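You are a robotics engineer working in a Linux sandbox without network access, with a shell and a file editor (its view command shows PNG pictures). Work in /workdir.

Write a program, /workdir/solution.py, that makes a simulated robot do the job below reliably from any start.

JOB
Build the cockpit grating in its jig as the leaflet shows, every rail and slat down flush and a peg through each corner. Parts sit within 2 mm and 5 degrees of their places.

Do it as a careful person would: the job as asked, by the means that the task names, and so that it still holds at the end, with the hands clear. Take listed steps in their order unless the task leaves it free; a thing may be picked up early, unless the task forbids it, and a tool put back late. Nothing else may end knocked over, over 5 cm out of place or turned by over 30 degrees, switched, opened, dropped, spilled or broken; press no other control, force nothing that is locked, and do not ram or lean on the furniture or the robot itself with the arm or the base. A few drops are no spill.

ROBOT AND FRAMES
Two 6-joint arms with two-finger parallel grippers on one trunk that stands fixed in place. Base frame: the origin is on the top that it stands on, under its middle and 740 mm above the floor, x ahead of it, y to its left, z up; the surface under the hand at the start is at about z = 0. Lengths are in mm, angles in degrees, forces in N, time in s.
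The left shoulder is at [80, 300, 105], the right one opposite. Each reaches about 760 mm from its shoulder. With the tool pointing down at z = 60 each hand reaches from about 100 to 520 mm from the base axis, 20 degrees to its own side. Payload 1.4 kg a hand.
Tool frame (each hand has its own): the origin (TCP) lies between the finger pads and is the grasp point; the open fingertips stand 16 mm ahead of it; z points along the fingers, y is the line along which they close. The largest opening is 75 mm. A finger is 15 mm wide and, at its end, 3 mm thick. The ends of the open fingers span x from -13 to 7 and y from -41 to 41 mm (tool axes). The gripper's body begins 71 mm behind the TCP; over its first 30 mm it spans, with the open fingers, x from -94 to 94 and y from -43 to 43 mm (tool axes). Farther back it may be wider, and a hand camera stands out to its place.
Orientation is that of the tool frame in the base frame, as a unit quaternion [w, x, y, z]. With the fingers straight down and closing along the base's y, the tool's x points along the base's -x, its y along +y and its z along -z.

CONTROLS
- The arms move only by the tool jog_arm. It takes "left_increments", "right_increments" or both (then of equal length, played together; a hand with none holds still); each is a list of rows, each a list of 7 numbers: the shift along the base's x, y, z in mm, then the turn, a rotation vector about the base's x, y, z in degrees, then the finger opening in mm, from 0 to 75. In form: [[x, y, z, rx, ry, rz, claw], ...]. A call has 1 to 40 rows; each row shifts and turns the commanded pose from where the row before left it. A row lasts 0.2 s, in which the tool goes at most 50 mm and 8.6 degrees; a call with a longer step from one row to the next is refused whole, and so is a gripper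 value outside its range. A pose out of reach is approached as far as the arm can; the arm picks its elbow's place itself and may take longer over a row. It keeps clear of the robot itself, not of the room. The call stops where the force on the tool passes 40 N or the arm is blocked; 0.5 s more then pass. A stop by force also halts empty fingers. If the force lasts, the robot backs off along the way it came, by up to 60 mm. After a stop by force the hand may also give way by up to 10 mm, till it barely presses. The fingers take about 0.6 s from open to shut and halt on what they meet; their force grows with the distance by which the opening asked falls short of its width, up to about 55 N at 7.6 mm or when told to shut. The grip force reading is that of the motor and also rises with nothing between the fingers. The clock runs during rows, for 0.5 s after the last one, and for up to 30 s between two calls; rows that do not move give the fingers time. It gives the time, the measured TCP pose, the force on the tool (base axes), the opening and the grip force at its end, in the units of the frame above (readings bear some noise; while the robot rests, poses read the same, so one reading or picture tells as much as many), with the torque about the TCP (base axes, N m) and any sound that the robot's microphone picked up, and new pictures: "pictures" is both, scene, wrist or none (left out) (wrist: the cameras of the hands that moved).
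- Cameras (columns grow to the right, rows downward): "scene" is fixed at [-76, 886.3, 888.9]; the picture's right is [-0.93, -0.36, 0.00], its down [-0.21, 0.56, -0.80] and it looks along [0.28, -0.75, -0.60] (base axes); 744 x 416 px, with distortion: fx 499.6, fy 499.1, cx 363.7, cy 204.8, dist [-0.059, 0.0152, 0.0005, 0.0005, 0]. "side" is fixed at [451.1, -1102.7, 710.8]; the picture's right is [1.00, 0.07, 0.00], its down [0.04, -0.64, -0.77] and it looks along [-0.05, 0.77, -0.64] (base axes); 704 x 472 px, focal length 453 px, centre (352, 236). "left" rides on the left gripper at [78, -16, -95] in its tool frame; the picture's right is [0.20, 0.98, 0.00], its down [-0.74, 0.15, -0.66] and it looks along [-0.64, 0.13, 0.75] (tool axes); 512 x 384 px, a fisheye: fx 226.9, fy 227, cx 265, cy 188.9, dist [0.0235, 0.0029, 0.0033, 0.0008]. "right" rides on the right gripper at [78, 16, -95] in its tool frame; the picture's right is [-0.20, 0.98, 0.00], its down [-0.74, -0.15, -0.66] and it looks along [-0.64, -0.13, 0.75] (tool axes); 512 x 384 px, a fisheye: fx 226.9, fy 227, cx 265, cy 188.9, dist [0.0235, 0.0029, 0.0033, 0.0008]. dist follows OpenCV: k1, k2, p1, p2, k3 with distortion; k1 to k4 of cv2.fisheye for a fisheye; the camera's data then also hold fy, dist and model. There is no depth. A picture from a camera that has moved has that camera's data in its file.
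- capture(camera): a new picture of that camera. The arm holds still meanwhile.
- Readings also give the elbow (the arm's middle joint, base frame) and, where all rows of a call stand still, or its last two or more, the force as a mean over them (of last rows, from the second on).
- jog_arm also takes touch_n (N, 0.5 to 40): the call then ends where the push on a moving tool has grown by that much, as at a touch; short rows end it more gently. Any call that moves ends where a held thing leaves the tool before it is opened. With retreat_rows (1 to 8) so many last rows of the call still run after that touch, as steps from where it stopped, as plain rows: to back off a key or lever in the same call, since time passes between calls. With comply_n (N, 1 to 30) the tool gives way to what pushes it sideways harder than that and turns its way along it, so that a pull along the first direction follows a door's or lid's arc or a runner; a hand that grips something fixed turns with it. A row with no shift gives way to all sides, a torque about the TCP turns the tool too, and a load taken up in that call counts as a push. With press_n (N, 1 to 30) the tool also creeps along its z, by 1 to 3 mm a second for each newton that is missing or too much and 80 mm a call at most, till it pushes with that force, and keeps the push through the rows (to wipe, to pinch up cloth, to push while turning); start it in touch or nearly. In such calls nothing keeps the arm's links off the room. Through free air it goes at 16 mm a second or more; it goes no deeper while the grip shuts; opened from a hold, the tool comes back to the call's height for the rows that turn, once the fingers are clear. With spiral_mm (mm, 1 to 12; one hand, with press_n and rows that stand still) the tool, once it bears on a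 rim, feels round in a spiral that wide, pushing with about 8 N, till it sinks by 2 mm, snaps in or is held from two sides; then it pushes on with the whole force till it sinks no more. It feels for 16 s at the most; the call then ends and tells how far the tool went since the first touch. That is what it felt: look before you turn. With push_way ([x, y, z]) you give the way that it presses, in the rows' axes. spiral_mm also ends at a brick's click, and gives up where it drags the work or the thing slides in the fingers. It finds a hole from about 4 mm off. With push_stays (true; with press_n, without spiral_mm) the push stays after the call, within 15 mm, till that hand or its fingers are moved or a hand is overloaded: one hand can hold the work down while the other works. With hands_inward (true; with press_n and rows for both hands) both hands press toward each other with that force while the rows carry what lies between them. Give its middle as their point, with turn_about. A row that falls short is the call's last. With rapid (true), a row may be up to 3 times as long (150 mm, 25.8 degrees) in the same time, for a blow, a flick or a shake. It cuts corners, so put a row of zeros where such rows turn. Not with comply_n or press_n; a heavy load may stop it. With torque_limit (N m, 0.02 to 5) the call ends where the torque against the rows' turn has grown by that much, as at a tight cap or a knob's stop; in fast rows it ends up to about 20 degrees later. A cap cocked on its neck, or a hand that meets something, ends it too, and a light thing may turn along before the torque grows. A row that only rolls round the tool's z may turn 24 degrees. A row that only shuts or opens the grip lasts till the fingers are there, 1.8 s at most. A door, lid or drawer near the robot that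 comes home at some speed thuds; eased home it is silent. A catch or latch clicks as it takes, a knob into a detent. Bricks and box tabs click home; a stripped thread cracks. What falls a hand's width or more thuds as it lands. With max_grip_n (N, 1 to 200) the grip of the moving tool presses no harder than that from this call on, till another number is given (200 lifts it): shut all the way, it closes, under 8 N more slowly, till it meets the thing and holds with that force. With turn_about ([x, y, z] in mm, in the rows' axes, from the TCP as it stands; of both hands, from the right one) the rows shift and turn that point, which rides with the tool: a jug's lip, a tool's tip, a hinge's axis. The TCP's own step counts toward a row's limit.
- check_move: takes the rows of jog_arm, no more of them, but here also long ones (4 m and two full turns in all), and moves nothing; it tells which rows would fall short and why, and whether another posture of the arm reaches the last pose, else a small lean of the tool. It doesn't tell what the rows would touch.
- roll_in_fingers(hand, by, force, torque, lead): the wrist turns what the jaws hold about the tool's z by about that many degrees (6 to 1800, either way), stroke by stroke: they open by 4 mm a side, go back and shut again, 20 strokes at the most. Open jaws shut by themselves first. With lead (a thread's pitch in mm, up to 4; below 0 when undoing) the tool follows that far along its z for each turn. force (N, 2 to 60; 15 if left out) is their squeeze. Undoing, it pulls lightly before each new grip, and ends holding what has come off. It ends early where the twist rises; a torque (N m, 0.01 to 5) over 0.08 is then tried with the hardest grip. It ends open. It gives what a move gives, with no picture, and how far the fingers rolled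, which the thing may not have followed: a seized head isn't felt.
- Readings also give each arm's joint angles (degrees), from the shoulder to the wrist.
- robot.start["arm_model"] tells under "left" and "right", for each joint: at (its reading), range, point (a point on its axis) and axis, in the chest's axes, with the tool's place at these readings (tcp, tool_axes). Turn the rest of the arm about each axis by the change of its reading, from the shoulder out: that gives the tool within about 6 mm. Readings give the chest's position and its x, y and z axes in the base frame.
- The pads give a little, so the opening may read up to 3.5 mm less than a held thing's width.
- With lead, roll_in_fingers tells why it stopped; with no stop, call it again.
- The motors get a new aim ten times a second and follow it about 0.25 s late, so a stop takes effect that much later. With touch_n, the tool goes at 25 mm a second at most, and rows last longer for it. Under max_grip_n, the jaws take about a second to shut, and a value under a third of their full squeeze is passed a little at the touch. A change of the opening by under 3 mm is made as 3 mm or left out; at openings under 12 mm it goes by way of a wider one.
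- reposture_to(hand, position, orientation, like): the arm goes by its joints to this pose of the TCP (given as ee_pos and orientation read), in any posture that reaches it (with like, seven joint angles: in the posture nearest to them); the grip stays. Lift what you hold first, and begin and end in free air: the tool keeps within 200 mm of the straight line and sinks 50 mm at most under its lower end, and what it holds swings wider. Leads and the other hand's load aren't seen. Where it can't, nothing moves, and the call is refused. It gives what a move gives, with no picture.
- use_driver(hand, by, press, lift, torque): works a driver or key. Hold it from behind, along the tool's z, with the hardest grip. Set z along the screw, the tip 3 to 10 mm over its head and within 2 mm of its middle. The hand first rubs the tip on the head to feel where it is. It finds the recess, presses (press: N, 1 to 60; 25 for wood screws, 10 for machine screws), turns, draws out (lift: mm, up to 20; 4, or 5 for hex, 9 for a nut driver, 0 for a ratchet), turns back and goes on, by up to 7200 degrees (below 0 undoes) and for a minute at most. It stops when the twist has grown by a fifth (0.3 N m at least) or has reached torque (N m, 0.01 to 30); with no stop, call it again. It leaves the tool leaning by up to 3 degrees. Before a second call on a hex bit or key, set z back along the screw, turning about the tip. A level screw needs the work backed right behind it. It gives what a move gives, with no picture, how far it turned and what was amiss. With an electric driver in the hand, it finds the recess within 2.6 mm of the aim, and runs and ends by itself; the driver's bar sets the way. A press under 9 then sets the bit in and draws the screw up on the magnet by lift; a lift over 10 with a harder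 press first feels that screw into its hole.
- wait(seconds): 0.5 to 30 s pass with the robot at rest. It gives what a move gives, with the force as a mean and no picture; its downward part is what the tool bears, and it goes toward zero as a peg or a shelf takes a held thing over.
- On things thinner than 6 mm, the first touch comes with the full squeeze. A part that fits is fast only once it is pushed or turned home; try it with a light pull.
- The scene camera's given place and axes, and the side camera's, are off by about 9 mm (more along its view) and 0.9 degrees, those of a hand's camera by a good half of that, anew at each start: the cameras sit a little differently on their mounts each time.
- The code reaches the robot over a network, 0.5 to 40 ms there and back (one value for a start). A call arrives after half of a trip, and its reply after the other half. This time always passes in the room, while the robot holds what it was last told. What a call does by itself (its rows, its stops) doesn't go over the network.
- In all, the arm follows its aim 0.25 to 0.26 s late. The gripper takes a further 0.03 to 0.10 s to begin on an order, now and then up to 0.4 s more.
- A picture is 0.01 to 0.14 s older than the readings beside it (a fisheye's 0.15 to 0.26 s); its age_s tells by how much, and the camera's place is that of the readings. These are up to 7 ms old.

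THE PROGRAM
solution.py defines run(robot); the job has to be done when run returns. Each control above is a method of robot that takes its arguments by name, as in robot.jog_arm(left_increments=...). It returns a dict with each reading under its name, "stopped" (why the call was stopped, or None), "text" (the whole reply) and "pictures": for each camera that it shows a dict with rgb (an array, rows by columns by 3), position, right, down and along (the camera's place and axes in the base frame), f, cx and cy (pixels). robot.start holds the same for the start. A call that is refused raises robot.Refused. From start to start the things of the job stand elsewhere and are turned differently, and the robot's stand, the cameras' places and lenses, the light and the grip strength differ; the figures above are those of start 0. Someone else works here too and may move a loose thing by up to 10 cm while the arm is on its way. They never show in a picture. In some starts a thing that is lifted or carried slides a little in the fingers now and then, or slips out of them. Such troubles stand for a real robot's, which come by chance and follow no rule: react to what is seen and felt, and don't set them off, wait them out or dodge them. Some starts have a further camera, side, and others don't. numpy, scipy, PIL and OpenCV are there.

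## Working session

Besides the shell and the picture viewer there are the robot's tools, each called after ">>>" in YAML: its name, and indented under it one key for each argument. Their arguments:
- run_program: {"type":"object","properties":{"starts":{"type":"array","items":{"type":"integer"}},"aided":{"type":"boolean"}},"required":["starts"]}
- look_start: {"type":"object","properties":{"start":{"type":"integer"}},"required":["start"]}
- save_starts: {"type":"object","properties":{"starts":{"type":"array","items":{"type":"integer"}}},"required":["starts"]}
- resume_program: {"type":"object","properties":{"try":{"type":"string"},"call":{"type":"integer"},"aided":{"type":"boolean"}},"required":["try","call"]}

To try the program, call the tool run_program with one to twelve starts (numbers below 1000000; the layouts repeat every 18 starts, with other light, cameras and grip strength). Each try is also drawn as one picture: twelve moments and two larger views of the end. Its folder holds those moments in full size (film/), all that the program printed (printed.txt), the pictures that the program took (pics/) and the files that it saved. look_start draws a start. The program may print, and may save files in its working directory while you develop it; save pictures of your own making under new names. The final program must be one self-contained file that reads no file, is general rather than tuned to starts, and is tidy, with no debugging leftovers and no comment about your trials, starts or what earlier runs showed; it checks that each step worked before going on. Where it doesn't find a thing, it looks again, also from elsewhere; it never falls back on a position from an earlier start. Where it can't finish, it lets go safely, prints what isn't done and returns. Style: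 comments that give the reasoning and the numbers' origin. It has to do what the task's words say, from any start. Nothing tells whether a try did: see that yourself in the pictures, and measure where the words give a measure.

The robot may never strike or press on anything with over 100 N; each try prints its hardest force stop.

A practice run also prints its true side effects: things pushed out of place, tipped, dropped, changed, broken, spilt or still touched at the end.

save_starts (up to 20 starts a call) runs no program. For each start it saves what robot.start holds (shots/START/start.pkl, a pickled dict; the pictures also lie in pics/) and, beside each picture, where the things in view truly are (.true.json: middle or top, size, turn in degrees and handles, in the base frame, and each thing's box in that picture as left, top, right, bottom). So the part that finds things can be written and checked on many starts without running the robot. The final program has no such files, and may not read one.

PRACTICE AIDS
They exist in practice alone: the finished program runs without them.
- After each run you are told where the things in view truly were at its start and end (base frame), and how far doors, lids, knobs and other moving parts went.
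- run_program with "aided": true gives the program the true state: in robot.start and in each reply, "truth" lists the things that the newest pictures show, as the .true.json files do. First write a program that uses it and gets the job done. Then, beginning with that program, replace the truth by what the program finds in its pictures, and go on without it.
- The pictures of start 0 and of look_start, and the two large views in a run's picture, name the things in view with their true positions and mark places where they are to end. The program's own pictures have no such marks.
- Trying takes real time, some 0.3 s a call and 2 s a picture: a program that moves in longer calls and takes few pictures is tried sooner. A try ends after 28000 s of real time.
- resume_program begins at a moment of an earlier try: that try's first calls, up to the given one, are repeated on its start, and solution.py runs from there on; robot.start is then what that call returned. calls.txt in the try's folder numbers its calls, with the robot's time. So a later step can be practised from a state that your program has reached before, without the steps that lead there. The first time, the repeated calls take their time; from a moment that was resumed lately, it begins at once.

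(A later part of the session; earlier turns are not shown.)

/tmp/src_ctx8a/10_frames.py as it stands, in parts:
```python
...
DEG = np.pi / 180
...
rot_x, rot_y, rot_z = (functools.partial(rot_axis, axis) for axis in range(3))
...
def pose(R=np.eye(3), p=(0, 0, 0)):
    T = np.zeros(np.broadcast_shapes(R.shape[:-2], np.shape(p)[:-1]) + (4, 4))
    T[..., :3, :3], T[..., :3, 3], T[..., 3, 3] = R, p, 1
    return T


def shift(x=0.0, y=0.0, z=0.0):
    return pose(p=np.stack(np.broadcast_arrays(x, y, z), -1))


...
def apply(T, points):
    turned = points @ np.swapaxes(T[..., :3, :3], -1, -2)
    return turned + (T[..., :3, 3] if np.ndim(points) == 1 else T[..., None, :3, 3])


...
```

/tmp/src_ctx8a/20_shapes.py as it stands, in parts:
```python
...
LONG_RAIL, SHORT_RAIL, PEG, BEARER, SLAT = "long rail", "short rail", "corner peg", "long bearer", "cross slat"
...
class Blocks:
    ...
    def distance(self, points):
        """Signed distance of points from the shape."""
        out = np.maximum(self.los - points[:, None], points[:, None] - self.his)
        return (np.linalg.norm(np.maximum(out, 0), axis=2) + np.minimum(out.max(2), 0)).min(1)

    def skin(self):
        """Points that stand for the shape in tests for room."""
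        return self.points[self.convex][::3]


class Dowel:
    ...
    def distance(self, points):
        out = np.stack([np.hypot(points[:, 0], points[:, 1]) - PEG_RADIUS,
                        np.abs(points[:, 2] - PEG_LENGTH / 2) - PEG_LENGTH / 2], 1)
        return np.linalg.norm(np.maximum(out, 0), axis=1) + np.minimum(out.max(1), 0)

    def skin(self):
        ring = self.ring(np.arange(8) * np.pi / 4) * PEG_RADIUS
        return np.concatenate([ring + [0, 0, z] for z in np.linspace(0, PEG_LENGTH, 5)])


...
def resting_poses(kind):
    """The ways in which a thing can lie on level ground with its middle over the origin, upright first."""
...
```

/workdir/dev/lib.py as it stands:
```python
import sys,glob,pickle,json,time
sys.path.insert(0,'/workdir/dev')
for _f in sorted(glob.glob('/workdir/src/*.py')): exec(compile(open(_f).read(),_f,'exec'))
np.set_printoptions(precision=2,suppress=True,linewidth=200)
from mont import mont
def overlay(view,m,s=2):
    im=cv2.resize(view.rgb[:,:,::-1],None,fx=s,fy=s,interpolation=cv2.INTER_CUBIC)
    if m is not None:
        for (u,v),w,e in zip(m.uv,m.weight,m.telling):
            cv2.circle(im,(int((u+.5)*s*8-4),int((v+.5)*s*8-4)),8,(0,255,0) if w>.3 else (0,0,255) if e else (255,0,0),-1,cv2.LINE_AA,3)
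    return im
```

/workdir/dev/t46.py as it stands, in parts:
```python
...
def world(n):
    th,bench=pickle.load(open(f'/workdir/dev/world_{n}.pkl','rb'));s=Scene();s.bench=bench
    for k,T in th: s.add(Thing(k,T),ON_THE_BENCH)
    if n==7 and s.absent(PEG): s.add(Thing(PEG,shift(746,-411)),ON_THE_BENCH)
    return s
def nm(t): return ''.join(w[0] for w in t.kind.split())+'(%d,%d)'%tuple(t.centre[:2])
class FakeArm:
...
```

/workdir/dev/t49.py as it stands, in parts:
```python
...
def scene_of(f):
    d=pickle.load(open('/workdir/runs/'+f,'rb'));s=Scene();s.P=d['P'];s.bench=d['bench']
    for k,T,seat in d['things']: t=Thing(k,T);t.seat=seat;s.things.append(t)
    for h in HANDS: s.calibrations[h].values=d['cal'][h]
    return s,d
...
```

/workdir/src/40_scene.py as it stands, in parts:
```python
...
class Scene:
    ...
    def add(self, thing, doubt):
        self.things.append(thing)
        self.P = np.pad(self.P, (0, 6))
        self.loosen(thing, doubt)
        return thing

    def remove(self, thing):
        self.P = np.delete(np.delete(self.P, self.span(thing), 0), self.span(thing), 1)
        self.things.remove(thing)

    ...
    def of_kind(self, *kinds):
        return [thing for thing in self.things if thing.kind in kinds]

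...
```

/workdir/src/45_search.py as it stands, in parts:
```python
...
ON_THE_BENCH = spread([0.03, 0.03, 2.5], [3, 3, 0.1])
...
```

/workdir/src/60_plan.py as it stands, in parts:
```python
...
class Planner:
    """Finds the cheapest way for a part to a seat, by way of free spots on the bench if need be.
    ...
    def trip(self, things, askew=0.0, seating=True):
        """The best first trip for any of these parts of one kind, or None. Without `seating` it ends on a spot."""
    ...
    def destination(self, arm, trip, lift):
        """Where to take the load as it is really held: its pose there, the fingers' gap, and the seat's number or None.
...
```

```bash
cd /workdir && cat > dev/t52.py <<'EOF'
"""plans for the lying pegs of run 030"""
__name__='x'
exec(open('/workdir/dev/t46.py').read());exec(open('/workdir/dev/t49.py').read().split('\n',1)[1])
def follow(s,t,tag):
    out=''
    for k in range(3):
        p=Planner(s);t0=time.time();tr=p.trip([t],seating=False)
        if not tr: out+=' none';break
        tool=t.T@tr.turn@tr.grip;s.remove(t);a=FakeArm(s,tr.hand,tr);c=p.destination(a,tr,2)
        if not c: out+=' NODEST';break
        out+=' w%d t%.0f -> %s z%.1f %ds'%(tr.width,np.arccos(-tool[2,2])/DEG,c.place[:2,3].round(),c.place[2,2],time.time()-t0)
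        t.T=c.place;s.add(t,ON_THE_BENCH)
        if abs(t.T[2,2])>.9: break
    print(tag,out,flush=True)
if sys.argv[1]=='logged':
  for r in range(4):
    seen=[]
    for f in sorted(glob.glob('/workdir/runs/030_start%d/state_*.pkl'%r),key=lambda f:int(f.split('_')[-1][:-4])):
        s,d=scene_of(f.split('runs/')[1])
        for t in s.of_kind(PEG):
            if abs(t.T[2,2])<.7 and all(np.linalg.norm(t.centre-c)>8 for c in seen):
                seen.append(t.centre);follow(s,t,'%d %s'%(r,nm(t)));break
else:
  # pegs rolled against things
  rng=np.random.default_rng(0)
  for n in map(int,sys.argv[1:]):
   for _ in range(2):
    s=world(n);t=s.of_kind(PEG)[rng.integers(4)];s.remove(t);c=t.centre
    for _ in range(200):
        T=pose(rot_z(rng.uniform(0,6.3)),np.r_[c[:2]+rng.normal(size=2)*40,0])@resting_poses(PEG)[1];hit=None
        for d in range(150):
            U=shift(*T[:3,1]*d)@T;sk=apply(U,t.shape.skin());g=[(o.distance(sk).min(),o.kind) for o in s.things]
            if min(g)[0]<.3: hit=min(g)[1];break
        if hit and d>3: break
    t.T=U;s.add(t,ON_THE_BENCH);follow(s,t,'%d %s at %s'%(n,nm(t),hit))
EOF
(timeout 570 python dev/t52.py logged > /tmp/a.txt 2>&1 & timeout 570 python dev/t52.py 0 1 2 3 4 5 6 7 8 9 10 12 13 14 15 > /tmp/b.txt 2>&1; wait); cat /tmp/a.txt /tmp/b.txt
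```

```text
0 cp(504,-504)  w34 t5 -> [272. 177.] z-0.0 2s w11 t46 -> [ 95. 105.] z1.0 1s
0 cp(220,-504)  w11 t46 -> [  93. -571.] z1.0 1s
1 cp(443,-349)  w34 t5 -> [ 362. -690.] z-0.0 1s w11 t46 -> [ 192. -597.] z1.0 1s
1 cp(569,-581)  w34 t40 -> [ 403. -706.] z-0.0 1s w11 t46 -> [ 192. -597.] z1.0 1s
2 cp(508,-334)  w34 t5 -> [ 271. -661.] z-0.0 1s w11 t46 -> [ 127. -639.] z1.0 1s
0 cp(160,-536) at short rail  w11 t46 -> [ 114. -672.] z1.0 1s
0 cp(543,-627) at peg rack  none
1 cp(557,-316) at jig  none
1 cp(573,-353) at leaflet  none
2 cp(445,-374) at cross slat  none
2 cp(664,-440) at cross slat  none
3 cp(484,-476) at cross slat  none
3 cp(446,-622) at peg rack  none
4 cp(556,-617) at peg rack  none
4 cp(522,-624) at peg rack  none
5 cp(553,-451) at cross slat  w11 t25 -> [ 393. -677.] z-0.0 1s w11 t46 -> [ 107. -660.] z1.0 1s
5 cp(349,-567) at peg rack  none
6 cp(77,-482) at short rail  w11 t5 -> [ 127. -515.] z-0.0 1s w11 t46 -> [ 103. -627.] z1.0 1s
6 cp(445,-420) at jig  none
7 cp(534,-314) at jig  w34 t0 -> [ 273. -670.] z-0.0 1s w11 t46 -> [ 122. -472.] z1.0 1s
7 cp(594,-352) at leaflet  none
8 cp(139,-570) at corner peg  w11 t5 -> [ 155. -648.] z0.0 1s w11 t46 -> [  11. -693.] z1.0 1s
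8 cp(147,-570) at corner peg  w11 t46 -> [  -5. -693.] z1.0 1s
9 cp(491,-772) at cross slat  none
9 cp(447,-478) at cross slat  w11 t15 -> [ 127. -682.] z0.0 1s w11 t46 -> [  99. -741.] z1.0 1s
10 cp(510,-217) at peg rack  w34 t10 -> [ 488. -301.] z0.0 1s w11 t46 -> [ 308. -209.] z1.0 1s
10 cp(478,-227) at peg rack  w11 t46 -> [ 267. -216.] z1.0 1s
12 cp(392,-358) at cross slat  w11 t25 -> [132.  35.] z0.0 1s w11 t46 -> [  85. -126.] z1.0 1s
12 cp(451,-333) at cross slat  none
13 cp(443,-364) at jig  none
13 cp(624,-384) at leaflet  none
14 cp(355,-565) at peg rack  w11 t5 -> [ 165. -675.] z0.0 1s w11 t46 -> [ 312. -580.] z1.0 1s
14 cp(402,-550) at cross slat  w11 t25 -> [ 203. -678.] z0.0 1s w11 t46 -> [ 166. -509.] z1.0 1s
15 cp(583,-497) at peg rack  w11 t25 -> [ 407. -589.] z-0.0 1s w11 t46 -> [ 122. -551.] z1.0 1s
15 cp(498,-519) at peg rack  w11 t46 -> [ 220. -618.] z1.0 1s
```

```bash
cd /workdir && wc -l src/*.py && ls dev | tr '\n' ' '
```

```text
   241 src/10_frames.py
   245 src/20_shapes.py
   359 src/30_vision.py
   165 src/40_scene.py
   328 src/45_search.py
   172 src/50_arm.py
   155 src/55_room.py
   314 src/60_plan.py
    76 src/65_fitting.py
   489 src/70_job.py
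  2544 total
a.png b.png ba4.pkl base0.py boot0.pkl boot_0.pkl boot_1.pkl boot_10.pkl boot_12.pkl boot_13.pkl boot_14.pkl boot_15.pkl boot_16.pkl boot_17.pkl boot_2.pkl boot_3.pkl boot_4.pkl boot_5.pkl boot_6.pkl boot_7.pkl boot_8.pkl boot_9.pkl build.py col.py drop.py h.py kin.py layouts.png layouts.py lib.py mock.py mockrun mont.py o.py plib.py rl.py s.py t1.py t10.py t11.py t12.py t13.py t14.py t15.py t16.py t17.py t18.py t19.py t2.py t20.py t21.py t22.py t23.py t24.py t25.py t26.py t27.py t28.py t29.py t3.py t30.py t31.py t32.py t33.py t34.py t35.py t36.py t37.py t38.py t39.py t4.py t40.py t41.py t42.py t43.py t44.py t45.py t46.py t47.py t48.py t49.py t5.py t50.py t51.py t52.py t6.py t7.py t8.py t9.py top.py trace.py up.py v.sh vis0.py vis1.py w.py world_0.pkl world_1.pkl world_10.pkl world_12.pkl world_13.pkl world_14.pkl world_15.pkl world_16.pkl world_17.pkl world_2.pkl world_3.pkl world_4.pkl world_5.pkl world_6.pkl world_7.pkl world_8.pkl world_9.pkl x1.py x2.py x3.py x4.py x5.py x6.py x7.py x8.py x9.py x_base.py y1.py y2.py z.py z_drop.py 
```

```bash
cd /workdir && cat src/60_plan.py
```

```text
# ---------------------------------------------------------------- choosing grips and ways

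def seat(x, y, yaw=0):
    return pose(rot_z(yaw * DEG), (x, y, BOARD_TOP))


# The parts' places in the jig's frame, in the leaflet's order; the rails' pockets face inward.
SEATS = {LONG_RAIL: [seat(0, 90, 180), seat(0, -90)],
         SHORT_RAIL: [seat(-132, 0, -90), seat(132, 0, 90)],
         PEG: [seat(x, y) for x in (-132, 132) for y in (-90, 90)],
         BEARER: [seat(0, k * PITCH) for k in (-1, 0, 1)],
         SLAT: [seat(k * PITCH, 0, 90) for k in range(-2, 3)]}
# What it costs to pick a part up and set it down once more, in the units of `Room.rate`.
TRIP = 2.2
# The middle of the pads' ends lies this high on a peg's axis, so that they hold the 14 mm that stay above the rails.
PEG_GRIP = 28.5
# A part to fetch; the hand, and the part's turn, grip and width; the places where it may go, the cost of going on
# from each, the numbers of the seats that lead the list; points to keep away from; and its lean when let go.
Trip = collections.namedtuple("Trip", "thing hand turn grip width places values seats shun lean", defaults=[(), np.eye(4)])
Destination = collections.namedtuple("Destination", "place gap seat")
Push = collections.namedtuple("Push", "thing hand tools end")


def about_middle(kind, R):
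    middle = Thing(kind, None).middle
    return pose(R, middle - R @ middle)


class Grips:
    """The ways to hold a kind of part, and the part's symmetries.

    A grip is a tool pose in the part's frame, a width, a cost, and a further cost for seating the part with it.
    """
    OUTLINE = finger_outline(np.linspace(FINGER[0, 0], -10, 60))

    def __init__(self, kind):
        self.kind = kind
        if kind == PEG:
            turns = [rot_x(flip) @ rot_z(yaw * DEG) for flip in (0, np.pi) for yaw in range(0, 360, 15)]
            rows = self.peg_grips()
        else:
            handed = kind in (LONG_RAIL, SHORT_RAIL)
            turns = [np.eye(3)] if handed else [np.eye(3), rot_z(np.pi)]
            rows = [row for k in range(4) for end in range(1 + handed)
                    for row in self.bar_grips(about_middle(kind, rot_x(k * np.pi / 2) @ rot_z(end * np.pi)))]
        self.poses, self.widths, self.costs, pitches = map(np.array, zip(*rows))
        # From a hand that leans far, the camera sees the seat end-on.
        self.seating = 2 * ramp(np.abs(pitches), 30, 38) + 4 * ramp(np.abs(pitches), 44, 51)
        self.turns = np.array([about_middle(kind, R) for R in turns])

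    def askew(self, angle):
        """The symmetries, leant either way along the line on which the fingers close; the squeeze rights the part."""
        pivot, yaws = ([0, 0, PEG_GRIP], (-5, 0, 5)) if self.kind == PEG else ([0, 0, BAR_HEIGHT / 2], (0,))
        return np.concatenate([self.turns @ pose(rot_z(yaw * DEG)) @ motion(np.r_[lean, np.zeros(5)], np.array(pivot))
                               for yaw in yaws for lean in {-angle, angle}])

    def peg_grips(self):
        for pitch in (-30, -20, -10, 0, 10, 20, 30, 40, 46, 51, 54, 57):
            R = rot_y(-pitch * DEG) @ DOWN
            yield pose(R, [0, 0, PEG_GRIP] - R @ [0, 0, 9]), 2 * PEG_RADIUS, (abs(pitch - 10) / 45) ** 2, pitch
        # The hand can pitch by just a right angle, so a lying peg can be stood up only if it is taken at
        # one end of that range, -44 or 58. With the other grips it is laid where there is room for that.
        # The fingertips reach 4.3 mm past its axis.
        for pitch in (-44, 58, 75, 95, 115):
            R = rot_y(-pitch * DEG) @ DOWN
            x, _, z = (self.OUTLINE @ R.T).T * [[np.sign(pitch)], [1], [1]]
            held = z[x > x.max() - 6]
            yield pose(R, (np.sign(pitch) * (4.3 - x.max()), 0, 24 - held.mean())), 2 * PEG_RADIUS, 4.0, pitch
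        # One that has rolled against something is taken by its two ends.
        yield pose(np.eye(3)[[2, 0, 1]], (4.3 - FINGER[0, 0], -TIP[0], PEG_LENGTH / 2)), PEG_LENGTH, 4.5, 90

    def bar_grips(self, face):
        """Grips on the full wood between two notches, from above the face that this turn brings up."""
        shape = SHAPES[self.kind]
        _, width, height = np.abs(face[:3, :3] @ (shape.hi - shape.lo))
        top = (BAR_HEIGHT + height) / 2
        options = list(itertools.product((-20, -10, 0, 10, 20, 30, 38, 44), np.array([-1.5, -0.5, 0.5, 1.5]) * PITCH))
        if face[2, 2] > 0.5:
            # A far bar may be within reach only at the very end of its top.
            options += itertools.product((38, 44, 49), [11 - shape.his[shape.his[:, 2] == BAR_HEIGHT, 0].max()])
        for (pitch, along), (depth, weakness) in itertools.product(options, ((17, 0), (12, 0.3), (9, 0.8), (6.5, 2.5))):
            R = rot_y(-pitch * DEG) @ DOWN
            x, _, z = (self.OUTLINE @ R.T).T
            sunk = x[z < z.min() + depth]
            T = pose(R, (along - (sunk.min() + sunk.max()) / 2, 0, top - depth - z.min()))
            leverage = 0.9 * (abs(along) > PITCH) + 0.9 * (abs(along) > 1.5 * PITCH)
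            yield face @ T, width, weakness + leverage + (abs(pitch - 5) / 45) ** 2, pitch


GRIPS = {kind: Grips(kind) for kind in SEATS}


class Planner:
    """Finds the cheapest way for a part to a seat, by way of free spots on the bench if need be.

    One arm seldom reaches both a part and the jig with the same grip: bearers lie on the other arm's
    side, rails may face the wrong way and far parts can only be taken by their near end.
    """

    def __init__(self, scene):
        self.scene, self.rng = scene, np.random.default_rng(0)
        # Where a hand's fingertips were when something went wrong, and how the hand was turned.
        self.failures = []

    def rate(self, room, hand, tools, widths):
        costs, gaps = room.rate(hand, tools, widths)
        for failed, T in self.failures:
            costs += 1.5 * (failed == hand) * (np.abs((tools - T)[:, :3] * [80, 80, 80, 1]).max((1, 2)) < 25)
        return costs, gaps

    def table(self, room, grips, places, turns):
        """The cost at each place of each hand's grips, with the part taken in each of these turns."""
        parts = []
        for some in np.array_split(places, 1 + len(places) * len(turns) * len(grips.poses) // 12000):
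            tools = some[:, None, None] @ turns[:, None] @ grips.poses
            widths = np.broadcast_to(grips.widths, tools.shape[:3]).ravel()
            parts.append([self.rate(room, hand, tools.reshape(-1, 4, 4), widths)[0].reshape(tools.shape[:3]) for hand in HANDS])
        return np.concatenate(parts, 1).swapaxes(0, 1) + grips.costs / 2

    def fitting(self, room, hand, kind, places, grips):
        """For parts with these seats and grips, the cost of working them in with each of their MIRRORS."""
        offsets = np.array([[step[0] for step in fitting_steps(kind, *mirror)[:7]] for mirror in MIRRORS[kind]])
        tools = places[:, None, None] @ offsets @ grips[..., None, None, :, :]
        calibration = self.scene.calibrations[hand]
        q = calibration.joints(tools)
        head = np.nan_to_num(room.headroom(hand, q, tools, SHAPES[kind].hi[1])).min(-1)
        spare = calibration.spare(q).min(-1)
        return np.where((head > -2) & (spare > -DEG), 2 * ramp(spare, 10 * DEG, 0) + 3 * ramp(head, 10, 0), np.inf)

    def open_seats(self, kind):
        taken = [thing.seat for thing in self.scene.of_kind(kind)]
        return [k for k in range(len(SEATS[kind])) if k not in taken]

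    def seat_places(self, kind):
        """A peg is let go a little above its seat."""
        return self.scene.jig.T @ np.array(SEATS[kind])[self.open_seats(kind)] @ shift(z=4 * (kind == PEG))

    def spots(self, room, kind, count):
        """Free places on the bench, and what it costs to be near other things or near its edge there."""
        low, high = self.scene.bench.min(0), self.scene.bench.max(0)
        xy = self.rng.uniform(low + 40, high - 40, (12 * count, 2))
        reach = np.min([np.linalg.norm(xy - base[:2], axis=1) for base in ARM_BASE.values()], axis=0)
        xy = xy[(reach > 170) & (reach < 560)]
        places = pose(rot_z(self.rng.uniform(0, 2 * np.pi, len(xy))), np.c_[xy, np.zeros(len(xy))])
        if kind == PEG:
            places[::3] = places[::3] @ resting_poses(PEG)[1]
        costs = self.crowding(room, kind, places) + ramp(np.minimum(xy - low, high - xy).min(1), 150, 40)
        best = np.argsort(costs, kind="stable")[:min(count, np.isfinite(costs).sum())]
        return places[best], costs[best]

    @staticmethod
    def crowding(room, kind, places):
        shape, free = SHAPES[kind], []
        shares = np.array(list(itertools.product(*(np.linspace(0, 1, n) for n in (15, 4, 3)))))
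        for spare in (4, 20):
            points = apply(places, shape.lo - spare + shares * (shape.hi - shape.lo + 2 * spare))
            free.append(room.clear(points * [1, 1, 0] + [0, 0, 1]) > 0)
        return np.where(free[0], 0.8 * ~free[1], np.inf)

    def onward(self, room, kind, count, seating):
        """Seats and this many spots; the cost of going on from each; and of each hand's grips to the best of them."""
        grips, places = GRIPS[kind], self.seat_places(kind)
        values = np.zeros(len(places))
        table = self.table(room, grips, places, grips.turns) + grips.costs / 2 + grips.seating
        for k, hand in enumerate(HANDS):
            at, turn, grip = np.nonzero(np.isfinite(table[:, k]))
            costs = self.fitting(room, hand, kind, places[at] @ grips.turns[turn], grips.poses[grip])
            table[at, k, turn, grip] += costs.min(1)
        table = table.min(2)
        if count:
            spots, crowding = self.spots(room, kind, count)
            at_spots = self.table(room, grips, spots, grips.turns).min(2)
            places, table = np.r_[places, spots], np.r_[table, at_spots]
            values = np.r_[values, np.full(len(spots), np.inf)]
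            for _ in range(3):
                values[-len(spots):] = TRIP + crowding + (at_spots + (table + values[:, None, None]).min(0)).min((1, 2))
            values[:-len(spots)] = 0 if seating else np.inf
        return places, values, (table + values[:, None, None]).min(0)

    def origins(self, thing, turns, *moved):
        """The cost of each grip on a part where it lies, once these others are out of the way."""
        return self.table(Room(self.scene, thing, *moved), GRIPS[thing.kind], thing.T[None], turns)[0]

    def trip(self, things, askew=0.0, seating=True):
        """The best first trip for any of these parts of one kind, or None. Without `seating` it ends on a spot."""
        grips, room = GRIPS[things[0].kind], Room(self.scene, *filter(self.scene.on_jig, things))
        turns, seats = grips.askew(askew), self.open_seats(grips.kind)
        origins = np.array([self.origins(thing, turns) for thing in things])
        for count in (0, 250, 900)[not seating:] if np.isfinite(origins).any() else ():
            places, values, onward = self.onward(room, grips.kind, count, seating)
            total = origins + onward[:, None]
            if total.min() < (np.inf if count else TRIP + 2):
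                k, hand, turn, grip = np.unravel_index(total.argmin(), total.shape)
                values[:len(seats)] += grips.seating[grip]
                return Trip(things[k], HANDS[hand], turns[turn], grips.poses[grip], grips.widths[grip], places, values, seats)
        return None

    def righting(self, things, askew=0.0):
        """A trip that lets a toppled bar go with the hand rolled by 65 degrees, so that it tips onto its next face."""
        options = []
        for thing in things:
            if thing.kind != PEG and thing.T[2, 2] < 0.7:
                grips, room = GRIPS[thing.kind], Room(self.scene)
                turns, (spots, crowding) = grips.askew(askew), self.spots(room, thing.kind, 200)
                origins = self.origins(thing, turns)
                for sign in (-1, 1):
                    lean = pose(rot_x(sign * (115 if thing.T[2, 2] < -0.7 else 25) * DEG))
                    # The lower finger can't open downward, and the bar's edge is to touch down before it does.
                    places = shift(z=4.5 - apply(lean, thing.box)[:, 2].min()) @ spots @ lean
                    total = origins + (self.table(room, grips, places, grips.turns[:1]) + crowding[:, None, None, None]).min(0)
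                    hand, turn, grip = np.unravel_index(total.argmin(), total.shape)
                    options.append((total.min(), Trip(thing, HANDS[hand], turns[turn], grips.poses[grip], grips.widths[grip],
                                                      spots, crowding, [], lean=lean)))
        cost, trip = min(options, key=lambda option: option[0], default=(np.inf, None))
        return trip if np.isfinite(cost) else None

    def clearing(self, things):
        """A trip that takes away another part which is all that keeps one of these from being gripped."""
        for thing, other in itertools.product(things, self.scene.of_kind(*SEATS)):
            if other not in things and other.seat is None and np.linalg.norm(other.centre - thing.centre) < other.radius + 160:
                if np.isfinite(self.origins(thing, GRIPS[thing.kind].turns, other)).any():
                    trip = self.trip([other], seating=False)
                    if trip:
                        return trip._replace(shun=(thing.centre,))
        return None

    def destination(self, arm, trip, lift):
        """Where to take the load as it is really held: its pose there, the fingers' gap, and the seat's number or None.

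        Fingers that reach too deep may stop it up to `lift` short of the ground.
        """
        room, kind = Room(self.scene), arm.load.thing.kind
        places = trip.places[:, None] @ GRIPS[kind].turns @ trip.lean
        skin = SHAPES[kind].skin()
        places[..., 2, 3] += apply(trip.places[:, None], skin)[..., 2].min(-1) - apply(places, skin)[..., 2].min(-1)
        tools = shift(z=lift) @ places @ inverse(arm.hold)
        costs, gaps = (column.reshape(places.shape[:2])
                       for column in self.rate(room, arm.hand, tools.reshape(-1, 4, 4), arm.load.width))
        spots, extra = trip.places[len(trip.seats):], trip.values.copy()
        extra[len(trip.seats):] += self.crowding(room, kind, spots) + sum(
            5 * (np.linalg.norm(spots[:, :3, 3] - place, axis=1) < 250) for place in trip.shun)
        at, turn = np.nonzero(np.isfinite(costs[:len(trip.seats)]))
        costs[at, turn] += self.fitting(room, arm.hand, kind, places[at, turn], inverse(arm.hold)).min(1)
        costs += extra[:, None] + np.nan_to_num(0.15 * np.abs(arm.joints(tools) - arm.q).sum(-1))
        k, turn = np.unravel_index(costs.argmin(), costs.shape)
        best = Destination(places[k, turn], gaps[k, turn], dict(enumerate(trip.seats)).get(k))
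        return best if np.isfinite(costs.min()) else None

    def hook_poses(self, room, hand, tips):
        """Tool poses that put the shut fingertips at these points in turn, as upright as reach allows; or None."""
        x, y, _ = (tips - ARM_BASE[hand]).T
        leant = rot_z(np.arctan2(y, x))[:, None] @ rot_y(-np.arange(20, 64) * DEG)
        calibration, best, most = self.scene.calibrations[hand], None, 3
        for spin in (0, 15, -15, 30, -30, 60, -60, 90, -90):
            R = leant @ rot_z(spin * DEG) @ DOWN
            tools = pose(R, tips[:, None] - R @ TIP)
            reached = calibration.spare(calibration.joints(tools)) > 3 * DEG
            if reached.any(1).all():
                tools = tools[np.arange(len(tips)), reached.argmax(1)]
                head = room.headroom(hand, calibration.joints(tools), tools, 0.0).min()
                if head > most and room.clear(apply(tools, on_both_fingers(FINGER_END, 3.0)), fine=True).min() > 1:
                    best, most = tools, head
        return best

    def push(self, things):
        """The best way to swing one of these bars within reach: the bar, the hand, the fingers' poses in its frame, its end pose.

        A bar pushed at d from its middle turns about the point at d - sqrt(d^2 + l^2), with l half its length.
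        """
        def reach(T):
            return min(np.linalg.norm(T[:3, 3] - base) for base in ARM_BASE.values())

        options = []
        for thing in things:
            room, grips = Room(self.scene, thing), GRIPS[thing.kind]
            flat = pose(rot_z(heading(thing.T)), thing.centre * [1, 1, 0])
            hi = apply(inverse(flat), thing.corners).max(0)
            shares = np.array([-0.9, -0.7, -0.4, 0.4, 0.7, 0.9])
            for d, side, angle in itertools.product(shares * hi[0], (-1, 1), (20, 35, 50, 65)):
                pivot = apply(flat, np.array([d - np.sign(d) * np.hypot(d, hi[0]), 0, 0]))
                moves = np.array([motion(np.r_[0, 0, -side * np.sign(d) * a * DEG, 0, 0, 0], pivot) for a in np.linspace(0, angle, 7)])
                if room.clear(apply(moves @ thing.T, thing.shape.skin()) + [0, 0, 2], fine=True).min() > 0:
                    end = moves[-1] @ thing.T
                    grip, nearer = self.table(room, grips, end[None], grips.turns).min(), reach(thing.T) - reach(end)
                    # A leant finger has to come down well behind the bar to hook it.
                    for behind, doubt in ((16, 0), (9, 3)) if grip < 8 or nearer > 4 else ():
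                        tips = apply(moves @ flat, np.array([d, side * (hi[1] + behind), hi[2] - 0.44 * behind]))
                        options.append((min(grip, 8) - nearer / 100 + angle / 60 + doubt, thing, room, tips, end))
        for _, thing, room, tips, end in sorted(options, key=lambda option: option[0]):
            for hand in HANDS:
                tools = self.hook_poses(room, hand, tips)
                if tools is not None:
                    return Push(thing, hand, inverse(thing.T) @ tools, end)
        return None

    def viewpoints(self, place, count):
        """Hands and joint angles whose cameras look down on a place from different sides."""
        room, n, found = Room(self.scene), 3000, []
        lean = self.rng.uniform(0, 50 * DEG, n)
        R = rot_z(self.rng.uniform(0, 2 * np.pi, n)) @ rot_y(lean) @ rot_z(self.rng.uniform(0, 2 * np.pi, n)) @ DOWN
        distance = self.rng.uniform(200, 360, n)
        # The fingers cover the picture's lower half, so the place is put 18 degrees above its middle.
        cameras = pose(R @ rot_x(-18 * DEG), place - R[:, :, 2] * distance[:, None])
        for hand, calibration in self.scene.calibrations.items():
            tools = cameras @ inverse(calibration.mount())
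            q = calibration.joints(tools)
            at = np.flatnonzero((calibration.spare(q) > 4 * DEG) & (base_gap(hand, room.hand_points(hand, tools, 0.0)) > 10))
            free = np.minimum(room.headroom(hand, q[at], tools[at], 0.0), room.clear(apply(tools[at], FINGER_END), floor=PEG_LENGTH))
            found += [(hand, q[k], cameras[k, :3, 3], lean[k] + distance[k] / 500) for k in at[free > 30]]
        chosen = []
        while found and len(chosen) < count:
            chosen.append(min(found, key=lambda new: new[3] + sum(
                ramp(np.linalg.norm(new[2] - old[2]), 160, 0) + (new[0] != old[0]) for old in chosen)))
        return [entry[:2] for entry in chosen]
```

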